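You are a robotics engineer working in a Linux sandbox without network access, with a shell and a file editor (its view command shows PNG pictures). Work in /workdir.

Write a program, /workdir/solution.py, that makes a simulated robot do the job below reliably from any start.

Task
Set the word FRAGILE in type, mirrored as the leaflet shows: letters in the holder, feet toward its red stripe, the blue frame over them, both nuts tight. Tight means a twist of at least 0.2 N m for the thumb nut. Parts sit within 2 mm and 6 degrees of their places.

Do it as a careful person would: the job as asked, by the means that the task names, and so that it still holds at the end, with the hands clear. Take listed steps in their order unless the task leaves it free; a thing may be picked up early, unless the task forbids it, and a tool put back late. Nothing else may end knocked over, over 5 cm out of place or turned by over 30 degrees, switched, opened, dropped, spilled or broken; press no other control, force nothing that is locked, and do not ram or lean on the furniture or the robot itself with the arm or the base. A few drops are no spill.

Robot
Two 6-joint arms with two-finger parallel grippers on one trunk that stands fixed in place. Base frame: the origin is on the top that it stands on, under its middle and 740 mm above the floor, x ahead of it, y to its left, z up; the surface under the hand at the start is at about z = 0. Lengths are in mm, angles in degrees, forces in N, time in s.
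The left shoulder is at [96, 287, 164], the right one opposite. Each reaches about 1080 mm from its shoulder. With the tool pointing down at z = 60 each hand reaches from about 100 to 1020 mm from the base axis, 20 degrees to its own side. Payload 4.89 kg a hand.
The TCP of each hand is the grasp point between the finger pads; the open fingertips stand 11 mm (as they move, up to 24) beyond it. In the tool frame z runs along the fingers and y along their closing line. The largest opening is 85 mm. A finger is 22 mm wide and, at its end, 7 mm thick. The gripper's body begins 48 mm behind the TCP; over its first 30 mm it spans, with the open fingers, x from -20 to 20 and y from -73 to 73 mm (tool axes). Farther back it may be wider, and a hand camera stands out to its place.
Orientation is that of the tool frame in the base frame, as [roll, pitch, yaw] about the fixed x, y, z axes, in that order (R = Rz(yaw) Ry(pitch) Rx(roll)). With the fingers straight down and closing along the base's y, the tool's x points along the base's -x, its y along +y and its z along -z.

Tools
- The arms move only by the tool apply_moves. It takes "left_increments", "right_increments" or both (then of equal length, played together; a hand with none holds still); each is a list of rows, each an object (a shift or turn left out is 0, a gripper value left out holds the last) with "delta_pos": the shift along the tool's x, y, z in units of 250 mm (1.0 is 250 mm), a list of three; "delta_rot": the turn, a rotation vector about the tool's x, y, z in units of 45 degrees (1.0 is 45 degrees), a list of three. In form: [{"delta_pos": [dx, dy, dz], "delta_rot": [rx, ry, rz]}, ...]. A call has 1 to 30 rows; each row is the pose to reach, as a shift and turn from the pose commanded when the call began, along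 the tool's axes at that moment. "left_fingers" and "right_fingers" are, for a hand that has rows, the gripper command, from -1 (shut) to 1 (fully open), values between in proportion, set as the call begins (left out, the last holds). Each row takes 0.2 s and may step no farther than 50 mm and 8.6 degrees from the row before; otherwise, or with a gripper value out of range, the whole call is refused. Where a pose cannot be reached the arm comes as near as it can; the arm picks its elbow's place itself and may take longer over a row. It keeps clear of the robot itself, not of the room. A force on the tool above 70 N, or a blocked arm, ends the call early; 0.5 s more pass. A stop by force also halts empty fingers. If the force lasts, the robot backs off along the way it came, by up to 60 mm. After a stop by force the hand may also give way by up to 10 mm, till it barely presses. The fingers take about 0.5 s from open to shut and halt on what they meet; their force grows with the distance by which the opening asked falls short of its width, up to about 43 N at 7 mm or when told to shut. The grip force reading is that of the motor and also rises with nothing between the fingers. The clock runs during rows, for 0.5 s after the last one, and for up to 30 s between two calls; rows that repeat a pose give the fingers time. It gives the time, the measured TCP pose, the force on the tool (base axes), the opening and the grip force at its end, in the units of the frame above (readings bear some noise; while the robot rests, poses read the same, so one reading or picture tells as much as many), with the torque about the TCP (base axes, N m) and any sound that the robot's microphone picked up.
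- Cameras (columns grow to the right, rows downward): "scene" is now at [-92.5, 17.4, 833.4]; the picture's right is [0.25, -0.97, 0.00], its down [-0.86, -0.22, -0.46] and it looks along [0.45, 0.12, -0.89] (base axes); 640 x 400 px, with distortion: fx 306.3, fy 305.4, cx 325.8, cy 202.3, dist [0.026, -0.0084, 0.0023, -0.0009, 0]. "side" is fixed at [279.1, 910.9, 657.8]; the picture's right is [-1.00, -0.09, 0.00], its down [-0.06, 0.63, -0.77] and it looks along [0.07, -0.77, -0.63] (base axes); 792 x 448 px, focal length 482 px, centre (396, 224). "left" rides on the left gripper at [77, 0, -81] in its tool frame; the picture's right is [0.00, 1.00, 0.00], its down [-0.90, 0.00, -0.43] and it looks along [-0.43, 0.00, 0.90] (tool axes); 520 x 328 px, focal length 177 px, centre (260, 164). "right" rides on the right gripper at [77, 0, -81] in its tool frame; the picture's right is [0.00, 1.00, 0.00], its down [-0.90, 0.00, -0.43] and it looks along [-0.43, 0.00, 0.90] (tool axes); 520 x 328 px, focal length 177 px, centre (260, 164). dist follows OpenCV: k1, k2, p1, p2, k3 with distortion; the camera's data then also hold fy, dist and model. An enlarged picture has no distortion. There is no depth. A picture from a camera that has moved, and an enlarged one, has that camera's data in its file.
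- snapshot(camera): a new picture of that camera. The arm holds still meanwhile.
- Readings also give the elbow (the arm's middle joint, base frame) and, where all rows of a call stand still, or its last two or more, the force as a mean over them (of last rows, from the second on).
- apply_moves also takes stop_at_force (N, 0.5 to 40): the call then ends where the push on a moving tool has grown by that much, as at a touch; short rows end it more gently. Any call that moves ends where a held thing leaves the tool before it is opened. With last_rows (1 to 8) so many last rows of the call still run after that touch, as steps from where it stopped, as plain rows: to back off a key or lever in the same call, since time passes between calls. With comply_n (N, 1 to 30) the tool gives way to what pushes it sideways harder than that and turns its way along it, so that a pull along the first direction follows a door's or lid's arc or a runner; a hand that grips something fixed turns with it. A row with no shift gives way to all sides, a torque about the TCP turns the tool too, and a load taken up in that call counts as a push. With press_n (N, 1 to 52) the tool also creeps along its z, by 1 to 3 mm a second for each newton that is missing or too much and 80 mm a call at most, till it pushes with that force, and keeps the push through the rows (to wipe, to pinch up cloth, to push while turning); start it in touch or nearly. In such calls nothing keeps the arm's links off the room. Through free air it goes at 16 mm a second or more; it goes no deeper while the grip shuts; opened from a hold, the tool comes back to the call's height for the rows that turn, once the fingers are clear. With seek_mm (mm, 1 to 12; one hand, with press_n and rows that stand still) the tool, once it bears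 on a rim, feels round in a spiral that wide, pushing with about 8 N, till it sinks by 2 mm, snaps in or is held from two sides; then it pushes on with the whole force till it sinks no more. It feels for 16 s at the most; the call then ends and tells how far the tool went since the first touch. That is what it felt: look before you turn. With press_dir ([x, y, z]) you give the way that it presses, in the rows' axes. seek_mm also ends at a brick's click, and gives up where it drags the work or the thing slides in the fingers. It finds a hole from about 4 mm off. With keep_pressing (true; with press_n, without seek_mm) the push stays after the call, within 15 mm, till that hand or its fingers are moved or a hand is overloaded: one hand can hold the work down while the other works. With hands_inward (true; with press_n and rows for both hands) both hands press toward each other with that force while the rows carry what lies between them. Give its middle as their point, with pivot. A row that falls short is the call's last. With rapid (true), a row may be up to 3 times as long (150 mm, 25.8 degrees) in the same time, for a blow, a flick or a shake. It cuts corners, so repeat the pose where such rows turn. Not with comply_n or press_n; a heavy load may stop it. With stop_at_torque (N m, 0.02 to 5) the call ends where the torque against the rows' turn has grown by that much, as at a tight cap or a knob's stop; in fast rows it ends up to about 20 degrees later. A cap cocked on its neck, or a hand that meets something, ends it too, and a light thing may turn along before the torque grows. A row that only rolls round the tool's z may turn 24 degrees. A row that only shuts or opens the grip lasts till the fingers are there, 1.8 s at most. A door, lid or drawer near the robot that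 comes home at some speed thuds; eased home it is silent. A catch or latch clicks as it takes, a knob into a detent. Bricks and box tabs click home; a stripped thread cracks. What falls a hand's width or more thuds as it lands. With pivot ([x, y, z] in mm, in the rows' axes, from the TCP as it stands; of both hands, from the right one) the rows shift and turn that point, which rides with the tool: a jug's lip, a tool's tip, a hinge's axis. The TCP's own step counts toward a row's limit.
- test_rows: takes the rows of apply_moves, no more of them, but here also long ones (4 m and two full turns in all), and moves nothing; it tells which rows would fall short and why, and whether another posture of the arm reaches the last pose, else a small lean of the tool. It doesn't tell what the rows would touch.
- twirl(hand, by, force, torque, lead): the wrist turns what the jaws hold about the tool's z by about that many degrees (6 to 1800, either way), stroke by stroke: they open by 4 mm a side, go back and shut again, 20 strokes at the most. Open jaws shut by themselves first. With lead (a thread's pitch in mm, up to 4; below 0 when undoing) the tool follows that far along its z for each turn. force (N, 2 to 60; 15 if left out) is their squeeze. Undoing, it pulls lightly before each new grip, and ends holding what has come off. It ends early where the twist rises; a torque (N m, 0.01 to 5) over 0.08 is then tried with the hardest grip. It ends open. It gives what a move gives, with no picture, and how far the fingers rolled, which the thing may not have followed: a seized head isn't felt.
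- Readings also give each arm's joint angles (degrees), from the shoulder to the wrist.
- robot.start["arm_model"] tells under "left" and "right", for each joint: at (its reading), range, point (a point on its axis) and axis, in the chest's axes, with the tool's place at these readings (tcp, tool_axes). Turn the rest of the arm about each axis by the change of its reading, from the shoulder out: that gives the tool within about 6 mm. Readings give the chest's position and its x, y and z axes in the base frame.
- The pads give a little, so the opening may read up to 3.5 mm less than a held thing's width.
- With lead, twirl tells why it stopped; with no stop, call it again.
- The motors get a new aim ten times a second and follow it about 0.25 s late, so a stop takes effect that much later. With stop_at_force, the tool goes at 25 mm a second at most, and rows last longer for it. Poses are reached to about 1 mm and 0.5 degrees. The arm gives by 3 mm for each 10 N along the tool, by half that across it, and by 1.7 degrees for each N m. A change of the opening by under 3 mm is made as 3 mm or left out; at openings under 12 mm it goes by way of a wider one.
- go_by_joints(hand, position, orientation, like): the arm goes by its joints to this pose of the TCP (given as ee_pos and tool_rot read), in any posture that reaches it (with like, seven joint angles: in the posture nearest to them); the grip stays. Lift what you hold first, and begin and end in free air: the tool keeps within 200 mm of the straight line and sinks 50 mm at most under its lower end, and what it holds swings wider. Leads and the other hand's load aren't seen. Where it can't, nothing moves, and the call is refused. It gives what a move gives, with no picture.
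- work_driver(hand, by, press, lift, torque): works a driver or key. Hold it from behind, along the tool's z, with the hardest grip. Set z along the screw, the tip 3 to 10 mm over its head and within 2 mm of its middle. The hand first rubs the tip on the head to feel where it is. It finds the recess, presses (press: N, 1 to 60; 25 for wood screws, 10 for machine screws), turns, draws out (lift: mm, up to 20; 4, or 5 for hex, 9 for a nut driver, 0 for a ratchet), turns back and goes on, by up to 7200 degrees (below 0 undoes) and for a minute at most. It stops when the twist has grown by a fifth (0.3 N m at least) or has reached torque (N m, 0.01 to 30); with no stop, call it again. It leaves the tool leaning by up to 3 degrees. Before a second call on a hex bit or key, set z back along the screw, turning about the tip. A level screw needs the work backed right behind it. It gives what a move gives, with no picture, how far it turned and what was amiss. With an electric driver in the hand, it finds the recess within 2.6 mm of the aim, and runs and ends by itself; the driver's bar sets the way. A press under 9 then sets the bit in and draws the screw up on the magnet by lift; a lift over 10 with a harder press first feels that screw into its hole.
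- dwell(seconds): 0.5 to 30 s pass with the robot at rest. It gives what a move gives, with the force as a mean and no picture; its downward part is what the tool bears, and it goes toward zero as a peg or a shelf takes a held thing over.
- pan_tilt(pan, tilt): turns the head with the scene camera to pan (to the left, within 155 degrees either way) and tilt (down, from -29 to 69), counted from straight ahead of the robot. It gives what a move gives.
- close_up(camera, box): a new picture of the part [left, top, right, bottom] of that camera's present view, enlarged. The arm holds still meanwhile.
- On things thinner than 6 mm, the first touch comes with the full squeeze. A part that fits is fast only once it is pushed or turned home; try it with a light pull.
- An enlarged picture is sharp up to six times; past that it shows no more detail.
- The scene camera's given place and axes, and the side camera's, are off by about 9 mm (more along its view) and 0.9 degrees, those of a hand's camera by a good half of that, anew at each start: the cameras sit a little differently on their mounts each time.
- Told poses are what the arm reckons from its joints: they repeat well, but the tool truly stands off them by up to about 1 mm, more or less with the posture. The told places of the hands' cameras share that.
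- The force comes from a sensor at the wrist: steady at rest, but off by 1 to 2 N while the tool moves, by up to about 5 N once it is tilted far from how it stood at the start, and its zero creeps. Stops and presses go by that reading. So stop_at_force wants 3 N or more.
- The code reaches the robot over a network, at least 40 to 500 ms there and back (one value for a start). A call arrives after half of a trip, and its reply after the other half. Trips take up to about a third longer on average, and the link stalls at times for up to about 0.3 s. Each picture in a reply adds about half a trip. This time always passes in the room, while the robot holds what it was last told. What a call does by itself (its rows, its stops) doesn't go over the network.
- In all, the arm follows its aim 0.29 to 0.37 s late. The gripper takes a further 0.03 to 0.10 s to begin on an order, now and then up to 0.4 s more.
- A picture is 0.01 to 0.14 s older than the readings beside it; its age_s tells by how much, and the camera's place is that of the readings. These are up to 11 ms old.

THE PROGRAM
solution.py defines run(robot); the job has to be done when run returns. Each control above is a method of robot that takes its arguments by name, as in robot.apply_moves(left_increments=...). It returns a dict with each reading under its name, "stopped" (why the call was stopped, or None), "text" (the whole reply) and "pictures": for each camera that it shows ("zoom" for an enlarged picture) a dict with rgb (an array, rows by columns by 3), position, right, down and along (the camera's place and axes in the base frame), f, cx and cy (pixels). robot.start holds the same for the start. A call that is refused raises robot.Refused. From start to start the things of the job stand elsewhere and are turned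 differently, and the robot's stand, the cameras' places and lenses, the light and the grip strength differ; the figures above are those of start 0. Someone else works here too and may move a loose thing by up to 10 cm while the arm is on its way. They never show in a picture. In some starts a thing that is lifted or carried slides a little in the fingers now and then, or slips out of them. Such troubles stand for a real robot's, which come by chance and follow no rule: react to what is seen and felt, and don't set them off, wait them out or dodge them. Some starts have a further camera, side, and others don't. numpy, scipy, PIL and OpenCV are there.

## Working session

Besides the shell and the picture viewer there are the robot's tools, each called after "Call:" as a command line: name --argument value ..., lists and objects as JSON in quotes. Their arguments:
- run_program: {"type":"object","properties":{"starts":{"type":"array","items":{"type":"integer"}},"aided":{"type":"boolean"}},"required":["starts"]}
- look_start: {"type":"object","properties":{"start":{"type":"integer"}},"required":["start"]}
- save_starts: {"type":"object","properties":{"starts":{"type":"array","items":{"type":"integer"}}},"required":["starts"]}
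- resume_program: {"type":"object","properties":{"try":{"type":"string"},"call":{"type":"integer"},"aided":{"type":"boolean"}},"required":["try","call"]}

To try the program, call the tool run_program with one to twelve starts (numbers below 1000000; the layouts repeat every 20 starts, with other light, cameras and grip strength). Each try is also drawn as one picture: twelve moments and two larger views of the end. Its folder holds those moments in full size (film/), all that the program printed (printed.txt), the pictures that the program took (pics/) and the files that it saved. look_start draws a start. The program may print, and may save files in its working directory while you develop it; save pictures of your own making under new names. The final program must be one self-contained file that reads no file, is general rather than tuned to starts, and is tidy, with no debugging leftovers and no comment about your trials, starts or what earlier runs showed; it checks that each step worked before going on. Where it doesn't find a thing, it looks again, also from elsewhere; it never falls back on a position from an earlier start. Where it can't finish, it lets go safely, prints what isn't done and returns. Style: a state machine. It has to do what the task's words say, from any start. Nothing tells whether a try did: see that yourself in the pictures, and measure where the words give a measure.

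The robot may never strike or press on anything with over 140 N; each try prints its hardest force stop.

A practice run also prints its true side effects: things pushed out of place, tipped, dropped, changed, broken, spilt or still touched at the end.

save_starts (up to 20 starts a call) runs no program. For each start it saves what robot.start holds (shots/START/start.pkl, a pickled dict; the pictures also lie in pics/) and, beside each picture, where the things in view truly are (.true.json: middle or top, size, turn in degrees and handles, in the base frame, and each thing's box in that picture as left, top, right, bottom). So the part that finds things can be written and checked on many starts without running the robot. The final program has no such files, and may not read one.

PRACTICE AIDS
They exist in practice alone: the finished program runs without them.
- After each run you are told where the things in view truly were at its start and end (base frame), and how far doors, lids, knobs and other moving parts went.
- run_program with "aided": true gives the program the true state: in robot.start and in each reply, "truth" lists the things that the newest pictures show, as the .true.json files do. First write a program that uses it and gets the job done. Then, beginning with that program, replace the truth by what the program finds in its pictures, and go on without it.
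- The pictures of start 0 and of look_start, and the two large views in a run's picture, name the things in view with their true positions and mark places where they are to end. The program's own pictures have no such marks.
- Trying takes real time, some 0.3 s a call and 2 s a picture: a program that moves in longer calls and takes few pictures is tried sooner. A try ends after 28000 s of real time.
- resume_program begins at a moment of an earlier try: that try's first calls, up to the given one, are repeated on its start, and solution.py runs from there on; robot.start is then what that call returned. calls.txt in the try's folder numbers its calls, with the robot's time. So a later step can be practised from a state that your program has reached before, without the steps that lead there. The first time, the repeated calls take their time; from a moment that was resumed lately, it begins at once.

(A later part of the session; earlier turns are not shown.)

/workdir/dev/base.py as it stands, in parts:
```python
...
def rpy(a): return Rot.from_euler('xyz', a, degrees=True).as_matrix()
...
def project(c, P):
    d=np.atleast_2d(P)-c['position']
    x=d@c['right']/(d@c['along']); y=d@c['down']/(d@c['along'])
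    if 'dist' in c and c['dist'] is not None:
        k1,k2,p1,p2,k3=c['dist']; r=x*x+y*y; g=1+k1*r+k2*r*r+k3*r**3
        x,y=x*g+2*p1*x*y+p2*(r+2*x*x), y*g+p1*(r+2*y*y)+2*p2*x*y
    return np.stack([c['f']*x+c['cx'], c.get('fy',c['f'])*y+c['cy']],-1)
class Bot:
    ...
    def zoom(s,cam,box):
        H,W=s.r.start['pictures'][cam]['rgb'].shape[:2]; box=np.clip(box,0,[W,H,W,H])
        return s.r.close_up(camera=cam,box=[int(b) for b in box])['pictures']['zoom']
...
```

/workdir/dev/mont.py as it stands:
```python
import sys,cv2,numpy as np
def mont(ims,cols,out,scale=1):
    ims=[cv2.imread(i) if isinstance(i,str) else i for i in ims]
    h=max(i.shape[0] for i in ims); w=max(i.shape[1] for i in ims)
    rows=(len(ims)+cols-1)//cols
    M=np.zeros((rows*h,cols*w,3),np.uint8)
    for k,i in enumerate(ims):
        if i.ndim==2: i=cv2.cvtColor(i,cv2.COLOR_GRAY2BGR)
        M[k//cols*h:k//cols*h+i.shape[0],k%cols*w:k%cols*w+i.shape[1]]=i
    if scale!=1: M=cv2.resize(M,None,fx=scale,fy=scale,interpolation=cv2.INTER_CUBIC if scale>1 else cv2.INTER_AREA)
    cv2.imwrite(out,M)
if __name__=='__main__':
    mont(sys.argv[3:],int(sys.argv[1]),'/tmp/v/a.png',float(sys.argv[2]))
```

Call:
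run_program --starts '[2]' --aided true

```text
start 2: the program ran to its end; ended at 123 s after 102 calls; force stops 0; side effects: none; picture: runs/007_start2/film.png
truly, at the start (base frame, mm): type holder middle [296.0, 16.0, 20.0], turned -89.0 degrees; letter g type middle [277.0, 264.0, 24.0], turned 146.0 degrees; letter e type middle [191.0, 51.0, 18.0], turned -89.0 degrees; letter i type middle [328.0, 373.0, 24.0], turned -85.0 degrees; letter r type middle [328.0, 315.0, 24.0], turned -92.0 degrees; letter f type middle [188.0, 176.0, 18.0], turned -58.0 degrees; letter l type middle [377.0, 92.0, 18.0], turned 97.0 degrees; letter a type middle [324.0, 435.0, 10.0], turned -117.0 degrees; clamp frame middle [328.0, -185.0, 22.0], turned 0.0 degrees; thumb nut middle [366.0, -261.0, 13.0], turned 59.0 degrees; thumb nut middle [284.0, -315.0, 10.0], turned 171.0 degrees; type leaflet middle [573.0, 40.0, 133.0], turned -90.0 degrees; letter p type middle [388.0, 257.0, 24.0], turned -88.0 degrees; type board middle [328.0, 315.0, 3.0], turned -90.0 degrees; letter t type middle [268.0, 373.0, 24.0], turned -93.0 degrees; clamp board middle [328.0, -225.0, 9.0], turned -90.0 degrees
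truly, at the end (base frame, mm): type holder middle [296.0, 16.0, 20.0], turned -89.0 degrees; letter g type middle [277.0, 264.0, 24.0], turned 146.0 degrees; letter e type middle [191.0, 51.0, 18.0], turned -89.0 degrees; letter i type middle [328.0, 373.0, 24.0], turned -85.0 degrees; letter r type middle [328.0, 315.0, 24.0], turned -92.0 degrees; letter f type middle [188.0, 176.0, 18.0], turned -58.0 degrees; letter l type middle [377.0, 92.0, 18.0], turned 97.0 degrees; letter a type middle [324.0, 435.0, 10.0], turned -117.0 degrees; clamp frame middle [328.0, -185.0, 22.0], turned 0.0 degrees; thumb nut middle [366.0, -261.0, 13.0], turned 59.0 degrees; thumb nut middle [284.0, -315.0, 10.0], turned 171.0 degrees; clamp board middle [328.0, -225.0, 9.0], turned -90.0 degrees; type leaflet middle [573.0, 44.0, 133.0], turned -89.0 degrees
0.0, -0.4, 0.1]
[-0.16  0.42  0.05] [ 0.47 -0.05  0.39] [ 0.47 -0.05  0.39] [-0.3   0.07 -0.08] [-0.1, -0.5, 0.2]
[-0.37  0.04  0.29] [ 0.84 -0.09  0.1 ] [ 0.84 -0.09  0.1 ] [-0.3   0.07 -0.08] [-0.2, -0.4, 0.0]
[ 0.4  -0.09  0.07] [0.44 0.   0.03] [0.44 0.   0.03] [-0.3   0.07 -0.08] [-0.1, -0.4, 0.2]
[ 13.8   -4.2  -14.68] [ 0.5  -0.31  0.57] [ 0.2  -0.41  0.57] [-0.02  0.15  0.1 ] [0.0, -0.2, 0.0]
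[-0.51  0.34 -0.15] [ 0.71 -0.65  0.72] [ 0.71 -0.75  0.72] [-0.02  0.15  0.1 ] [-0.2, -0.3, 0.1]
[-0.67  0.56 -0.21] [ 0.28 -0.02  0.74] [ 0.28 -0.02  0.74] [-0.02  0.15  0.1 ] [0.0, -0.4, -0.1]
[ 0.53  0.12 -0.15] [-0.25 -0.13  0.88] [-0.25 -0.13  0.88] [-0.02  0.15  0.1 ] [-0.3, 0.0, -0.2]
[ 0.19 -0.51 -0.66] [0.57 0.28 0.44] [0.47 0.28 0.44] [-0.02  0.15  0.1 ] [-0.2, -0.3, 0.1]
[-0.58  0.55 -0.32] [ 0.25 -0.17  0.76] [ 0.25 -0.17  0.76] [-0.02  0.15  0.1 ] [-0.2, -0.4, -0.3]
[-17.91 -10.63 -38.08] [ 0.15 -0.68  0.79] [ 0.25 -0.68  0.79] [-0.51  0.06  0.  ] [0.1, -0.3, 0.1]
[ 0.06  0.8  -0.08] [ 0.09 -0.37  0.87] [ 0.19 -0.37  0.97] [-0.41  0.05  0.01] [0.2, 0.2, 0.3]
[ 0.55  0.2  -0.19] [ 0.64 -0.68  0.05] [ 0.64 -0.68  0.05] [-0.41  0.05  0.01] [-0.1, -0.4, 0.0]
[0.16 0.62 0.18] [ 0.38 -0.19  0.77] [ 0.38 -0.19  0.77] [-0.51  0.06  0.  ] [-0.1, 0.0, 0.0]
[-0.13 -0.22  0.53] [0.51 0.03 0.24] [0.51 0.03 0.24] [-0.41  0.05  0.01] [-0.1, -0.3, -0.1]
[ 0.05 -0.44 -0.34] [ 0.46 -0.43  0.58] [ 0.36 -0.33  0.48] [-0.51  0.06  0.  ] [0.0, -0.1, 0.1]
[44.33  3.24 15.63] [ 0.31 -0.74  0.35] [ 0.31 -0.74  0.45] [-0.21  0.19  0.03] [-0.2, -0.3, -0.1]
[-0.26 -0.28 -0.59] [ 0.37 -0.56  0.24] [ 0.37 -0.56  0.24] [-0.21  0.19  0.03] [-0.3, -0.5, 0.0]
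[-0.27  0.37 -0.06] [ 0.64 -0.93  0.3 ] [ 0.64 -0.93  0.3 ] [-0.21  0.19  0.03] [-0.4, -0.1, -0.2]
[0.55 0.05 0.28] [ 0.09 -0.98  0.02] [ 0.09 -0.98  0.02] [-0.21  0.19  0.03] [-0.5, 0.0, -0.1]
[-0.09  0.54 -0.01] [ 0.08 -0.22  0.73] [ 0.18 -0.22  0.73] [-0.21  0.19  0.03] [-0.5, -0.4, 0.2]
[ 1.    0.39 -0.05] [ 0.18 -0.71  0.68] [ 0.08 -0.71  0.68] [-0.21  0.19  0.03] [-0.2, -0.5, 0.0]
0.5 64.0 90.9 0.0 | 0.2 51.1 92.1 0.1 | 0 43.0 93.2 0.0 | -0.1 38.1 94.4 0.1 | -0.2 33.9 95.3 0.0 | -0.3 30.1 96.5 0.0 | -0.5 21.3 97.5 0.0 | -0.6 16.8 98.6 0.1 | -1 0.0 99.8 20.2 | -0.4 25.9 101.0 0.1 | -0.3 30.1 101.9 0.1 | -0.2 33.9 103.1 0.1 | 0 42.7 104.3 0.1 | 1 85.0 105.4 0.1 | nutside [ 366.  -261.7   74.8] [366.6, -263.0, 75.6] [-179.8, -19.4, 90.1] None
nutside [ 366.  -260.3   74.8] [365.9, -259.9, 75.3] [180.0, -20.1, -90.2] None
```

```bash
cd /workdir/runs/007_start2; head -8 printed.txt; python3 -c "
import pickle,sys,cv2,glob,numpy as np
sys.path.insert(0,'../../dev')
from mont import mont
from base import *
S=pickle.load(open('hand.pkl','rb')); V=pickle.load(open('views.pkl','rb'))
ims=[]
for z,p,r,_ in S[:2]+S[3:]:
    im=np.ascontiguousarray(z['rgb'][...,::-1]); R=rpy(r)
    for q in ([0,0,0],[0,0,-48],[0,0,-100],[0,0,-142],[77,0,-81],[100,0,-81],[0,0,20]):
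        u,v=project(z,np.array(p)+R@q)[0]; cv2.circle(im,(int(u),int(v)),2,(0,0,255),-1)
    ims.append(im[:,140:660])
ims+=[v['pic']['rgb'][...,::-1] for v in V]
ims+=[cv2.imread(f)[30:360,60:580] for f in sorted(glob.glob('pics/*zoom.png'))[-3:]]
mont(ims,3,'/tmp/v/a.png')
"
```

```text
1 85.0
1 85.0
-0.1 38.5
-0.4 25.2
-1 0.0
[ -2.3   -2.57 -12.86] [ 0.81 -0.04  0.13] [ 0.81 -0.04  0.23] [-0.3   0.07 -0.08] [-0.1, -0.5, 0.7]
[-0.52  0.38  0.27] [ 0.33  0.47 -0.05] [ 0.33  0.47 -0.05] [-0.3   0.07 -0.08] [-0.2, -0.5, 0.5]
[ 0.92 -0.1   0.52] [0.31 0.37 0.44] [0.31 0.37 0.44] [-0.3   0.07 -0.08] [0.0, -0.4, 0.1]
```

View /tmp/v/a.png

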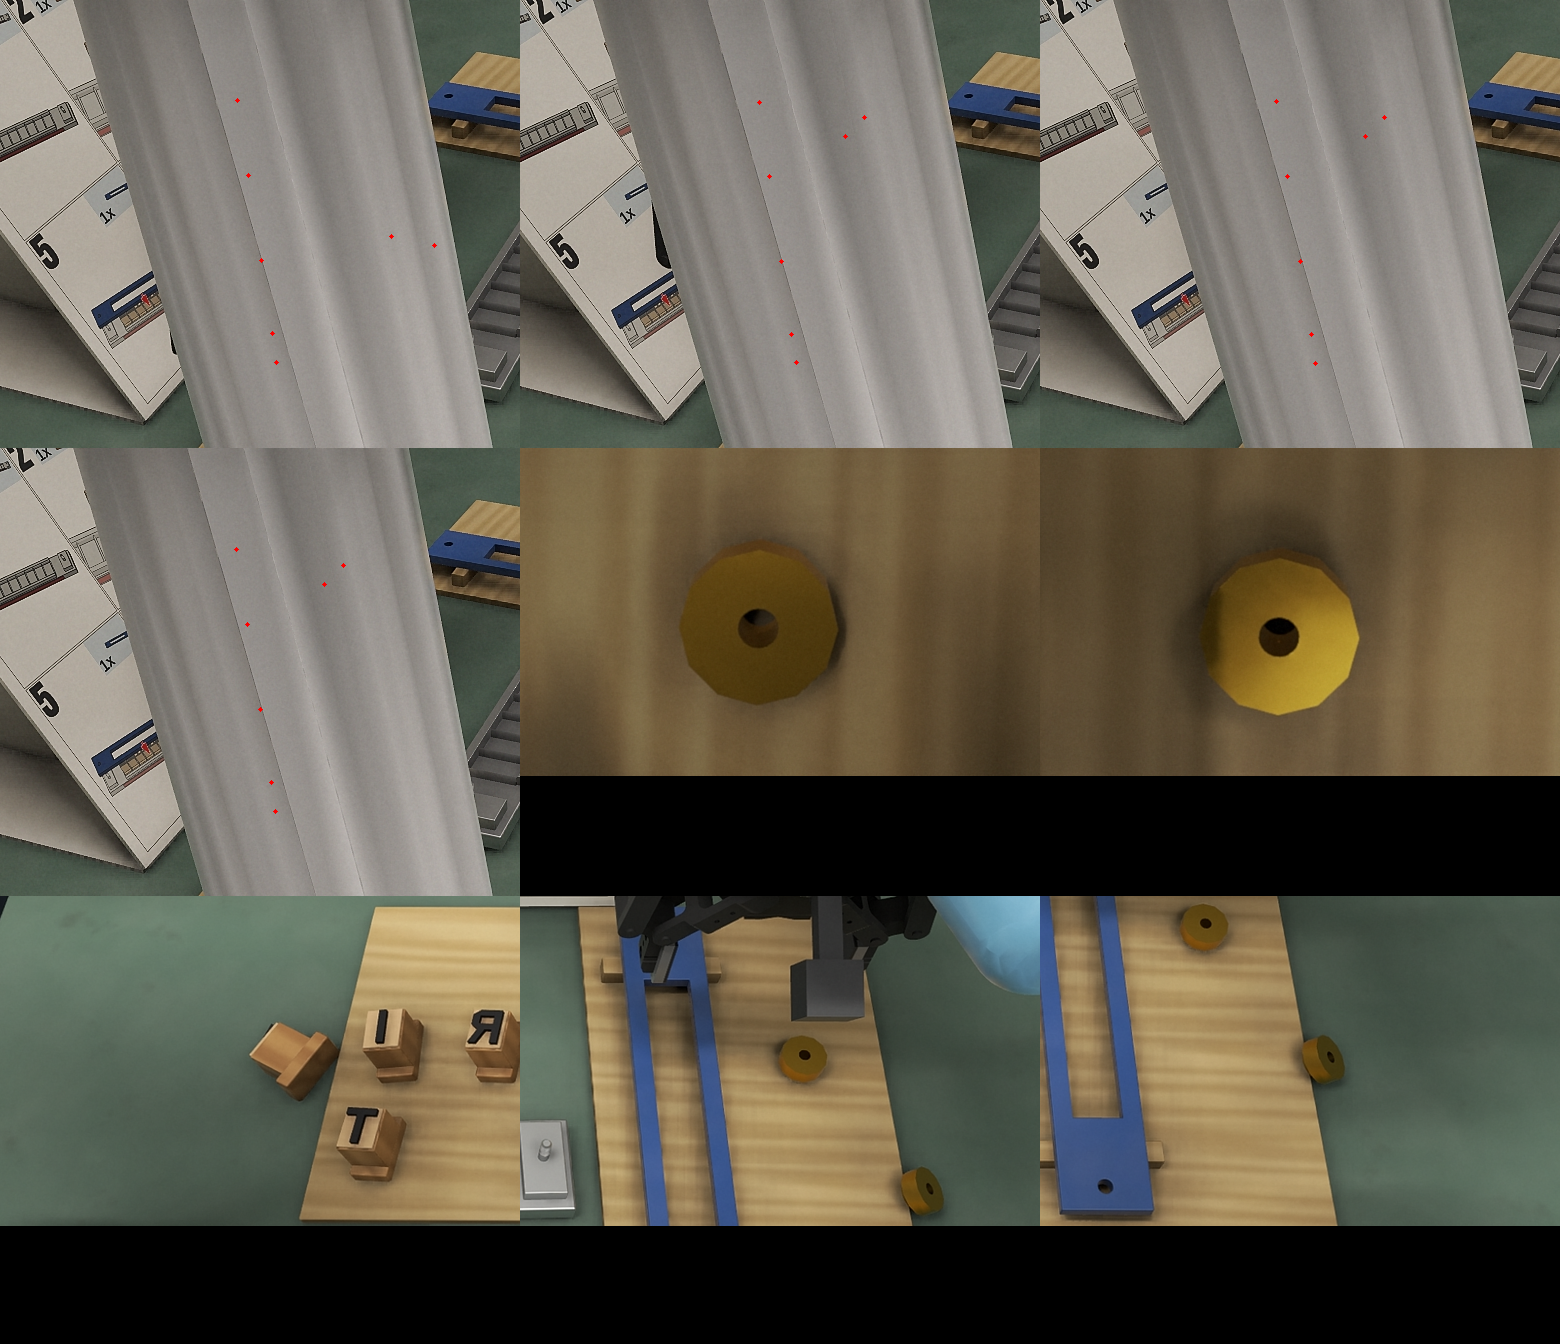

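```bash
cd /workdir; cat > dev/ortho.py <<'E'
import numpy as np, cv2
from base import project
def ortho(c,origin,ex,ey,x0,x1,y0,y1,s):
    xs=np.arange(x0,x1,1/s); ys=np.arange(y1,y0,-1/s)
    X,Y=np.meshgrid(xs,ys)
    P=np.array(origin)+X[...,None]*ex+Y[...,None]*ey
    uv=project(c,P.reshape(-1,3)).reshape(*X.shape,2).astype(np.float32)-0.5
    return cv2.remap(np.ascontiguousarray(c['rgb'][...,::-1]),uv[...,0],uv[...,1],cv2.INTER_CUBIC)
E
cd dev; python3 -c "
import pickle,cv2,numpy as np
from mont import mont
S=pickle.load(open('../runs/003_start0/views.pkl','rb'))
a=S[29]['pic']['rgb'][...,::-1]; b=S[27]['pic']['rgb'][:,120:380,::-1]; c=S[5]['pic']['rgb'][:,100:420,::-1]; d=S[20]['pic']['rgb'][:,100:420,::-1]
up=lambda i,k: cv2.resize(np.ascontiguousarray(i),None,fx=k,fy=k,interpolation=cv2.INTER_CUBIC)
mont([up(a[20:280,150:520],2.2),up(b,2),up(c,2),up(d,2)],2,'/tmp/v/a.png')
"
```

```text
(no output)
```

View /tmp/v/a.png

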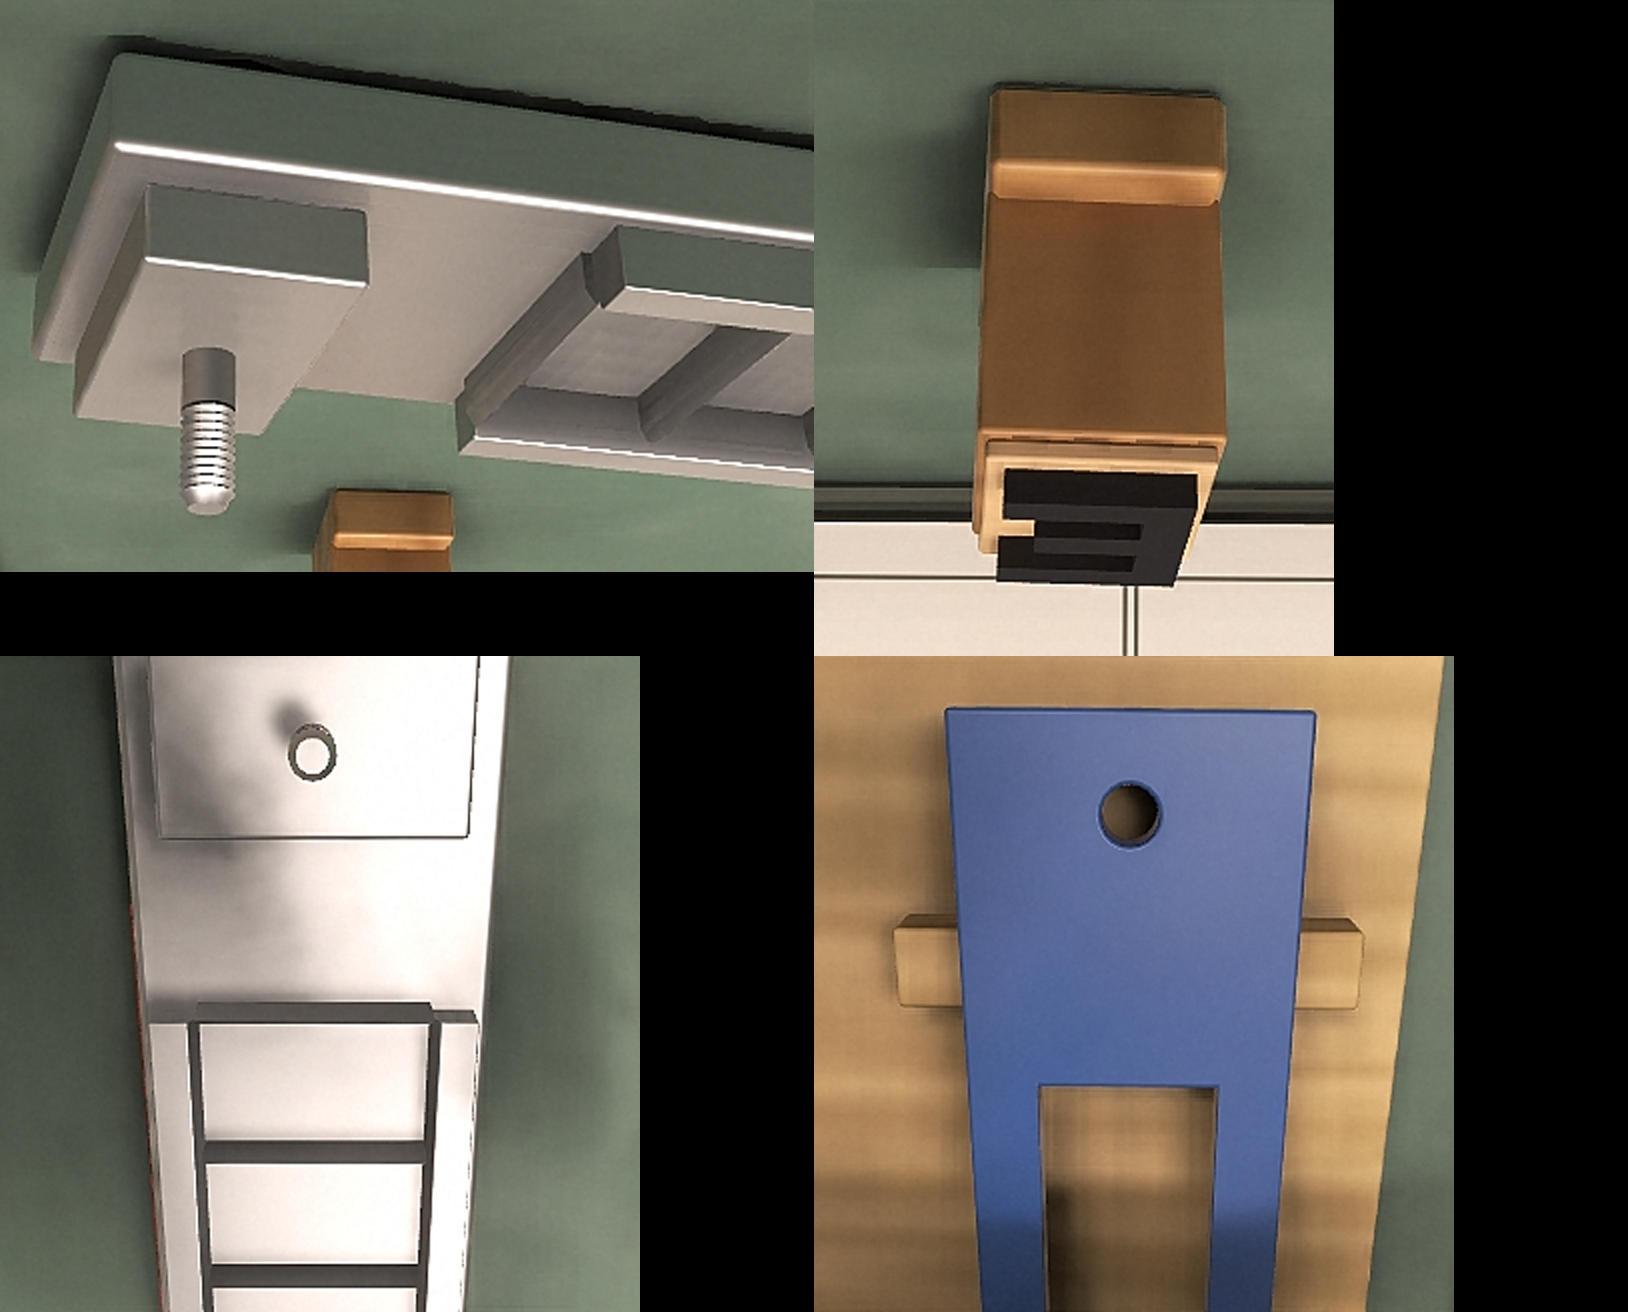

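```bash
cd /workdir/dev; cat > geo.py <<'E'
import numpy as np, cv2, pickle
from scipy.spatial import ConvexHull
from scipy.optimize import least_squares
from scipy.spatial.transform import Rotation as Rot
from base import rpy
def box(x0,x1,y0,y1,z0,z1): return np.array([[x,y,z] for x in (x0,x1) for y in (y0,y1) for z in (z0,z1)],float)
def hull_edges(V):
    h=ConvexHull(V); eq=np.unique(np.round(h.equations,5),axis=0)
    on=np.abs(V@eq[:,:3].T+eq[:,3])<1e-2
    E=[(i,j) for i in range(len(V)) for j in range(i) if (on[i]&on[j]).sum()>=2]
    return eq,E
def hidden(P,eye,planes):
    hid=np.zeros(len(P),bool); d=eye-P
    for eq in planes:
        a=P@eq[:,:3].T+eq[:,3]+0.05; b=d@eq[:,:3].T
        with np.errstate(divide='ignore',invalid='ignore'): t=-a/b
        lo=np.where(b<0,t,0).max(1).clip(0); hi=np.where(b>0,t,1).min(1)
        hid|=(lo<hi)&~((b==0)&(a>0)).any(1)
    return hid
def camera(c,pos,rot,he):
    """camera corrected by hand-eye he (tool frame)"""
    R=rpy(rot); A=np.stack([c['right'],c['down'],c['along']],1)
    dR=R@Rot.from_rotvec(he[3:6],degrees=True).as_matrix()@R.T
    return c['position']+R@he[:3], dR@A, c['f']*(1+he[6]/100),c['cx'],c['cy']
def proj(cam,P):
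    q=(P-cam[0])@cam[1]
    return q[:,:2]/q[:,2:]*cam[2]+[cam[3],cam[4]]
def feat(rgb):
    return cv2.GaussianBlur(np.sqrt(rgb.astype(np.float32)+4),(0,0),0.8)
def search(F,uv,n,K):
    s=np.arange(-K-1,K+1.01,0.5); t=np.stack([-n[:,1],n[:,0]],1)
    prof=0
    for o in (-2,0,2):
        q=(uv[:,None]+n[:,None]*s[None,:,None]+t[:,None]*o-0.5).astype(np.float32)
        prof=prof+cv2.remap(F,q[...,0],q[...,1],cv2.INTER_LINEAR,borderMode=cv2.BORDER_REPLICATE)/3
    g=np.linalg.norm(prof[:,2:]-prof[:,:-2],axis=2); s=s[1:-1]
    pk=(g[:,1:-1]>=g[:,2:])&(g[:,1:-1]>g[:,:-2])
    sc=pk*np.minimum(g[:,1:-1],2.0)*np.exp(-0.5*(s[1:-1]/(0.6*K))**2)
    i=sc.argmax(1)+1; r=np.arange(len(uv))
    a,b,c=g[r,i-1],g[r,i],g[r,i+1]
    off=s[i]+0.5*np.clip(0.5*(a-c)/np.minimum(a-2*b+c,-1e-6),-1,1)
    return off,np.where(sc.max(1)>0,b,0)
def joint_fit(views,build,par,free,Ks,spacing=2.0,verbose=True):
    """views: list of (view, key); build(par,key)->(solids,R,t, wires)"""
    for K in Ks:
        obs=[]
        for v,key in views:
            solids,R,t,wires=build(par,key); he=np.array([par['he%d'%i] for i in range(7)])
            cam=camera(v['pic'],v['pos'],v['rot'],he)
            info=[hull_edges(V) for V in solids]
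            A=[];B=[];T=[];base=0
            for V,(eq,E) in zip(solids+wires,info+[(None,[(i,(i+1)%len(w)) for i in range(len(w))]) for w in wires]):
                for i,j in E:
                    L=np.linalg.norm(V[i]-V[j]); m=int(max(L-1.5,0)/spacing)+1
                    if L<1.2: continue
                    for k in range(m): A.append(base+i);B.append(base+j);T.append((k+0.5)/m)
                base+=len(V)
            A,B,T=np.array(A),np.array(B),np.array(T)[:,None]; V=np.vstack(solids+wires)
            P=V[A]*(1-T)+V[B]*T; D=V[B]-V[A]; D/=np.linalg.norm(D,axis=1)[:,None]
            ok=~hidden(P,(cam[0]-t)@R,[i[0] for i in info])
            uv=proj(cam,P@R.T+t); tg=proj(cam,(P+0.1*D)@R.T+t)-uv; tg/=np.linalg.norm(tg,axis=1)[:,None]; n=np.stack([tg[:,1],-tg[:,0]],1)
            H,W=v['pic']['rgb'].shape[:2]
            ok&=(uv>3).all(1)&(uv<[W-3,H-3]).all(1)
            if 'F' not in v: v['F']=feat(v['pic']['rgb'])
            off,g=search(v['F'],uv[ok],n[ok],K)
            good=g>0.25; idx=np.where(ok)[0][good]
            v['dbg']=(uv[ok],uv[idx]+n[idx]*off[good,None])
            obs.append((v,key,A[idx],B[idx],T[idx],uv[idx]+n[idx]*off[good,None],n[idx]))
        x0=np.array([par[k] for k in free])
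        def res(x):
            p=dict(par); p.update(zip(free,x)); he=np.array([p['he%d'%i] for i in range(7)]); out=[(x-x0)*0.5]; cache={}
            for v,key,A,B,T,m,n in obs:
                if key not in cache:
                    s,R,t,w=build(p,key); cache[key]=np.vstack(s+w)@R.T+t
                V=cache[key]
                uv=proj(camera(v['pic'],v['pos'],v['rot'],he),V[A]*(1-T)+V[B]*T)
                out.append(((uv-m)*n).sum(1))
            return np.concatenate(out)
        r=least_squares(res,x0,loss='cauchy',f_scale=max(K/5,0.5),max_nfev=12)
        par.update(zip(free,r.x))
        if verbose: print(K,len(r.fun),np.median(np.abs(r.fun)).round(3))
    return par
def overlay(v,k=2):
    im=cv2.resize(np.ascontiguousarray(v['pic']['rgb'][...,::-1]),None,fx=k,fy=k,interpolation=cv2.INTER_CUBIC)
    for u in v['dbg'][0]: cv2.circle(im,(int(u[0]*k),int(u[1]*k)),1,(0,0,255),-1)
    return im
def Rz(a): return Rot.from_euler('z',a,degrees=True).as_matrix()
E
cat > g1.py <<'E'
from geo import *
from mont import mont
S=pickle.load(open('../runs/003_start0/views.pkl','rb'))
par=dict(hx=304,hy=74,hz=0,hyaw=76,L=140,W=28,T=12,p0=110,p1=136,pw=24,ph=20,rl=81,r0=18.5,r1=26,rh=20,rc=2,rcz=3,pitch=23,dw=0.7,dh=20,dc=2,sx=123,sh=40,sr=2.2)
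par.update({'he%d'%i:0 for i in range(7)})
def build(p,key):
    g=type('o',(),p)
    s=[box(-g.L,g.L,-g.W,g.W,0,g.T)]; w=[]
    for k in (-1,1):
        s.append(box(k*g.p0,k*g.p1,-g.pw,g.pw,g.T,g.ph))
        s.append(np.array([[x,k*y,z] for x in (-g.rl,g.rl) for y,z in ((g.r0,g.T),(g.r1,g.T),(g.r1,g.rh),(g.r0+g.rc,g.rh),(g.r0,g.rh-g.rcz))]))
        a=np.arange(10)*np.pi/5; w.append(np.stack([k*g.sx+g.sr*np.cos(a),g.sr*np.sin(a),a*0+g.sh],1))
    for i in range(8):
        c=(i-3.5)*g.pitch
        s.append(np.array([[c+x,y,z] for y in (-g.r0-1,g.r0+1) for x,z in ((-g.dw,g.T),(g.dw,g.T),(g.dw,g.dh-g.dc),(0,g.dh),(-g.dw,g.dh-g.dc))]))
    return s,Rz(g.hyaw),np.array([g.hx,g.hy,g.hz]),w
V=[(S[i],'h') for i in list(range(16))+[29,30]]
if __name__=='__main__':
    he=['he%d'%i for i in range(6)]
    joint_fit(V,build,par,he+['hx','hy','hyaw'],[20,16,12,10,8,6],spacing=4)
    print({k:round(v,2) for k,v in par.items()})
    pickle.dump(par,open('/tmp/par1.pkl','wb'))
    mont([overlay(S[i],1) for i in (0,1,3,5,6,7,9,29,30)],3,'/tmp/v/a.png')
E
time python3 g1.py
```

```text
20 9984 1.924
16 9872 1.559
12 9827 1.473
10 9784 1.447
8 9610 1.397
6 9364 1.301
{'hx': np.float64(304.4), 'hy': np.float64(73.72), 'hz': 0, 'hyaw': np.float64(76.3), 'L': 140, 'W': 28, 'T': 12, 'p0': 110, 'p1': 136, 'pw': 24, 'ph': 20, 'rl': 81, 'r0': 18.5, 'r1': 26, 'rh': 20, 'rc': 2, 'rcz': 3, 'pitch': 23, 'dw': 0.7, 'dh': 20, 'dc': 2, 'sx': 123, 'sh': 40, 'sr': 2.2, 'he0': np.float64(-1.81), 'he1': np.float64(-0.57), 'he2': np.float64(4.43), 'he3': np.float64(-0.21), 'he4': np.float64(-0.13), 'he5': np.float64(-0.42), 'he6': 0}
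real	0m2.665s
user	0m3.611s
sys	0m0.185s
```

View /tmp/v/a.png

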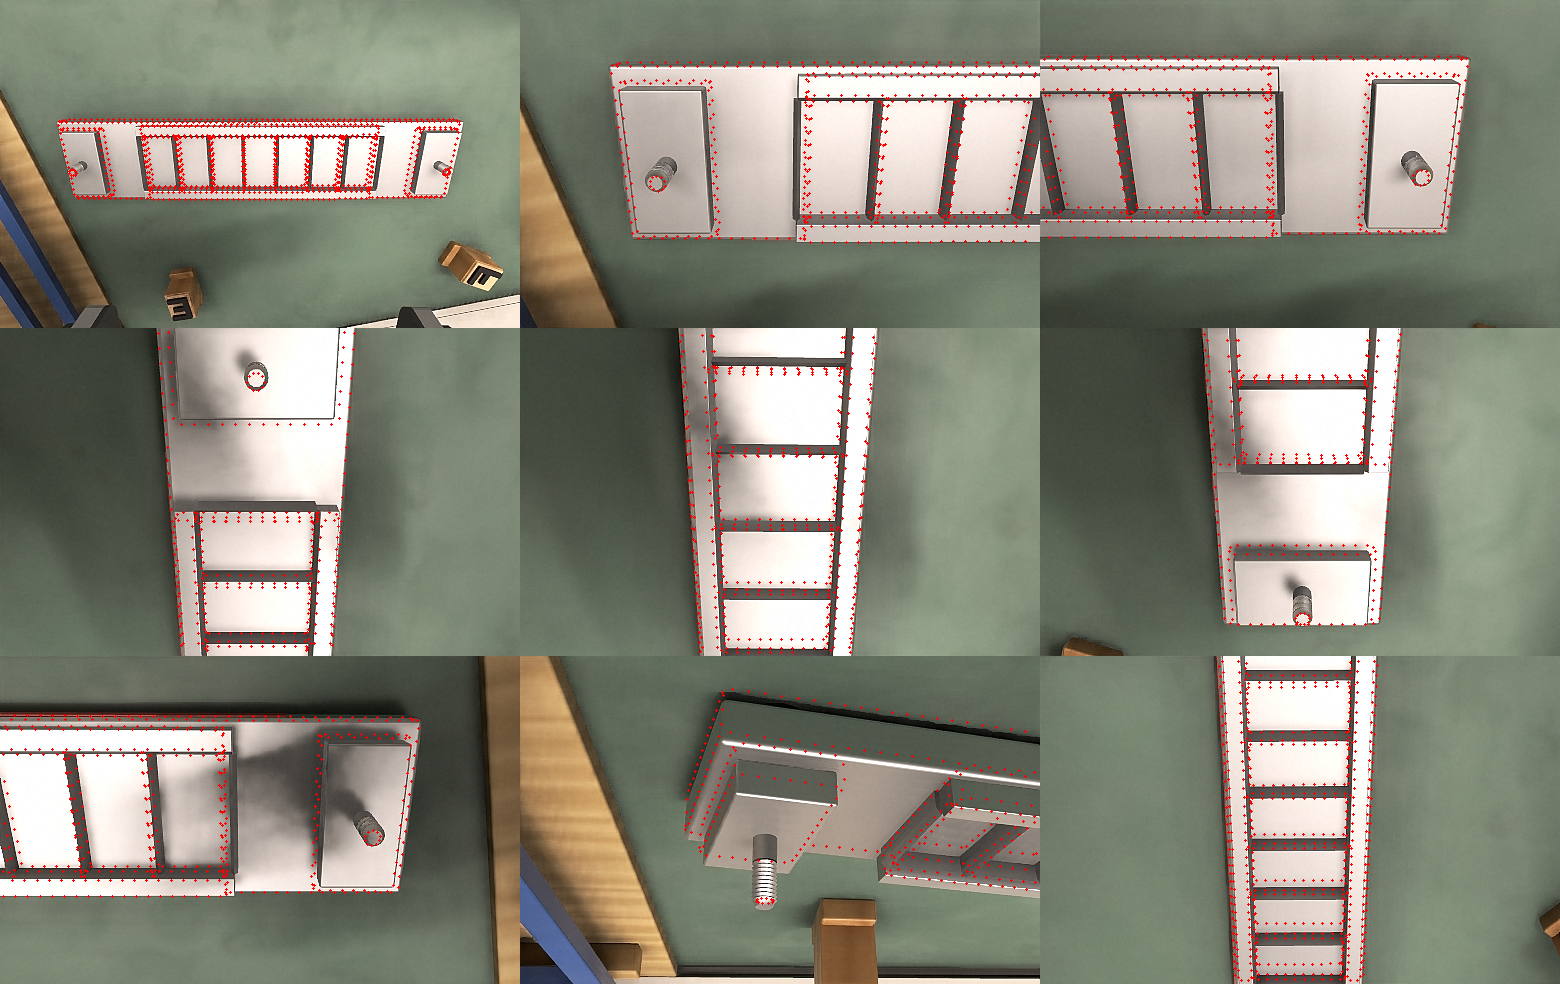

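```bash
cd /workdir/dev; cat > g2.py <<'E'
from g1 import *
par=pickle.load(open('/tmp/par1.pkl','rb'))
par.update(pitch=23.6,p0=112,pw=22,rl=82.6,r0=18.8,sx=124,dw=0.9)
he=['he%d'%i for i in range(6)]
joint_fit(V,build,par,he+['hx','hy','hyaw','hz','pitch','p0','pw','rl','sx','T'],[6,5,4],spacing=4)
dims='L W T p0 p1 pw ph rl r0 r1 rh rc pitch dw dh dc sx sh sr'.split()
joint_fit(V,build,par,he+['hx','hy','hyaw','hz']+dims,[4,4,3,3,3,2,2],spacing=3)
print({k:round(float(v),2) for k,v in par.items()})
pickle.dump(par,open('/tmp/par2.pkl','wb'))
mont([overlay(S[i],2)[:600,100:900] for i in (1,5,9,29)],2,'/tmp/v/a.png')
E
time python3 g2.py
```

```text
6 9613 1.189
5 9786 1.127
4 9571 1.039
4 12482 0.592
4 12516 0.476
3 12158 0.432
3 13828 0.408
3 12119 0.432
2 11953 0.404
2 11924 0.409
{'hx': 304.36, 'hy': 73.8, 'hz': 0.92, 'hyaw': 76.29, 'L': 138.8, 'W': 26.91, 'T': 14.2, 'p0': 111.14, 'p1': 134.48, 'pw': 21.45, 'ph': 22.68, 'rl': 83.89, 'r0': 18.23, 'r1': 25.28, 'rh': 21.48, 'rc': 1.21, 'rcz': 3.0, 'pitch': 23.99, 'dw': 1.22, 'dh': 20.87, 'dc': 6.61, 'sx': 123.01, 'sh': 40.35, 'sr': 2.05, 'he0': -2.59, 'he1': -0.44, 'he2': 6.37, 'he3': -0.17, 'he4': -0.27, 'he5': -0.43, 'he6': 0.0}
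real	0m8.251s
user	0m13.976s
sys	0m0.155s
```

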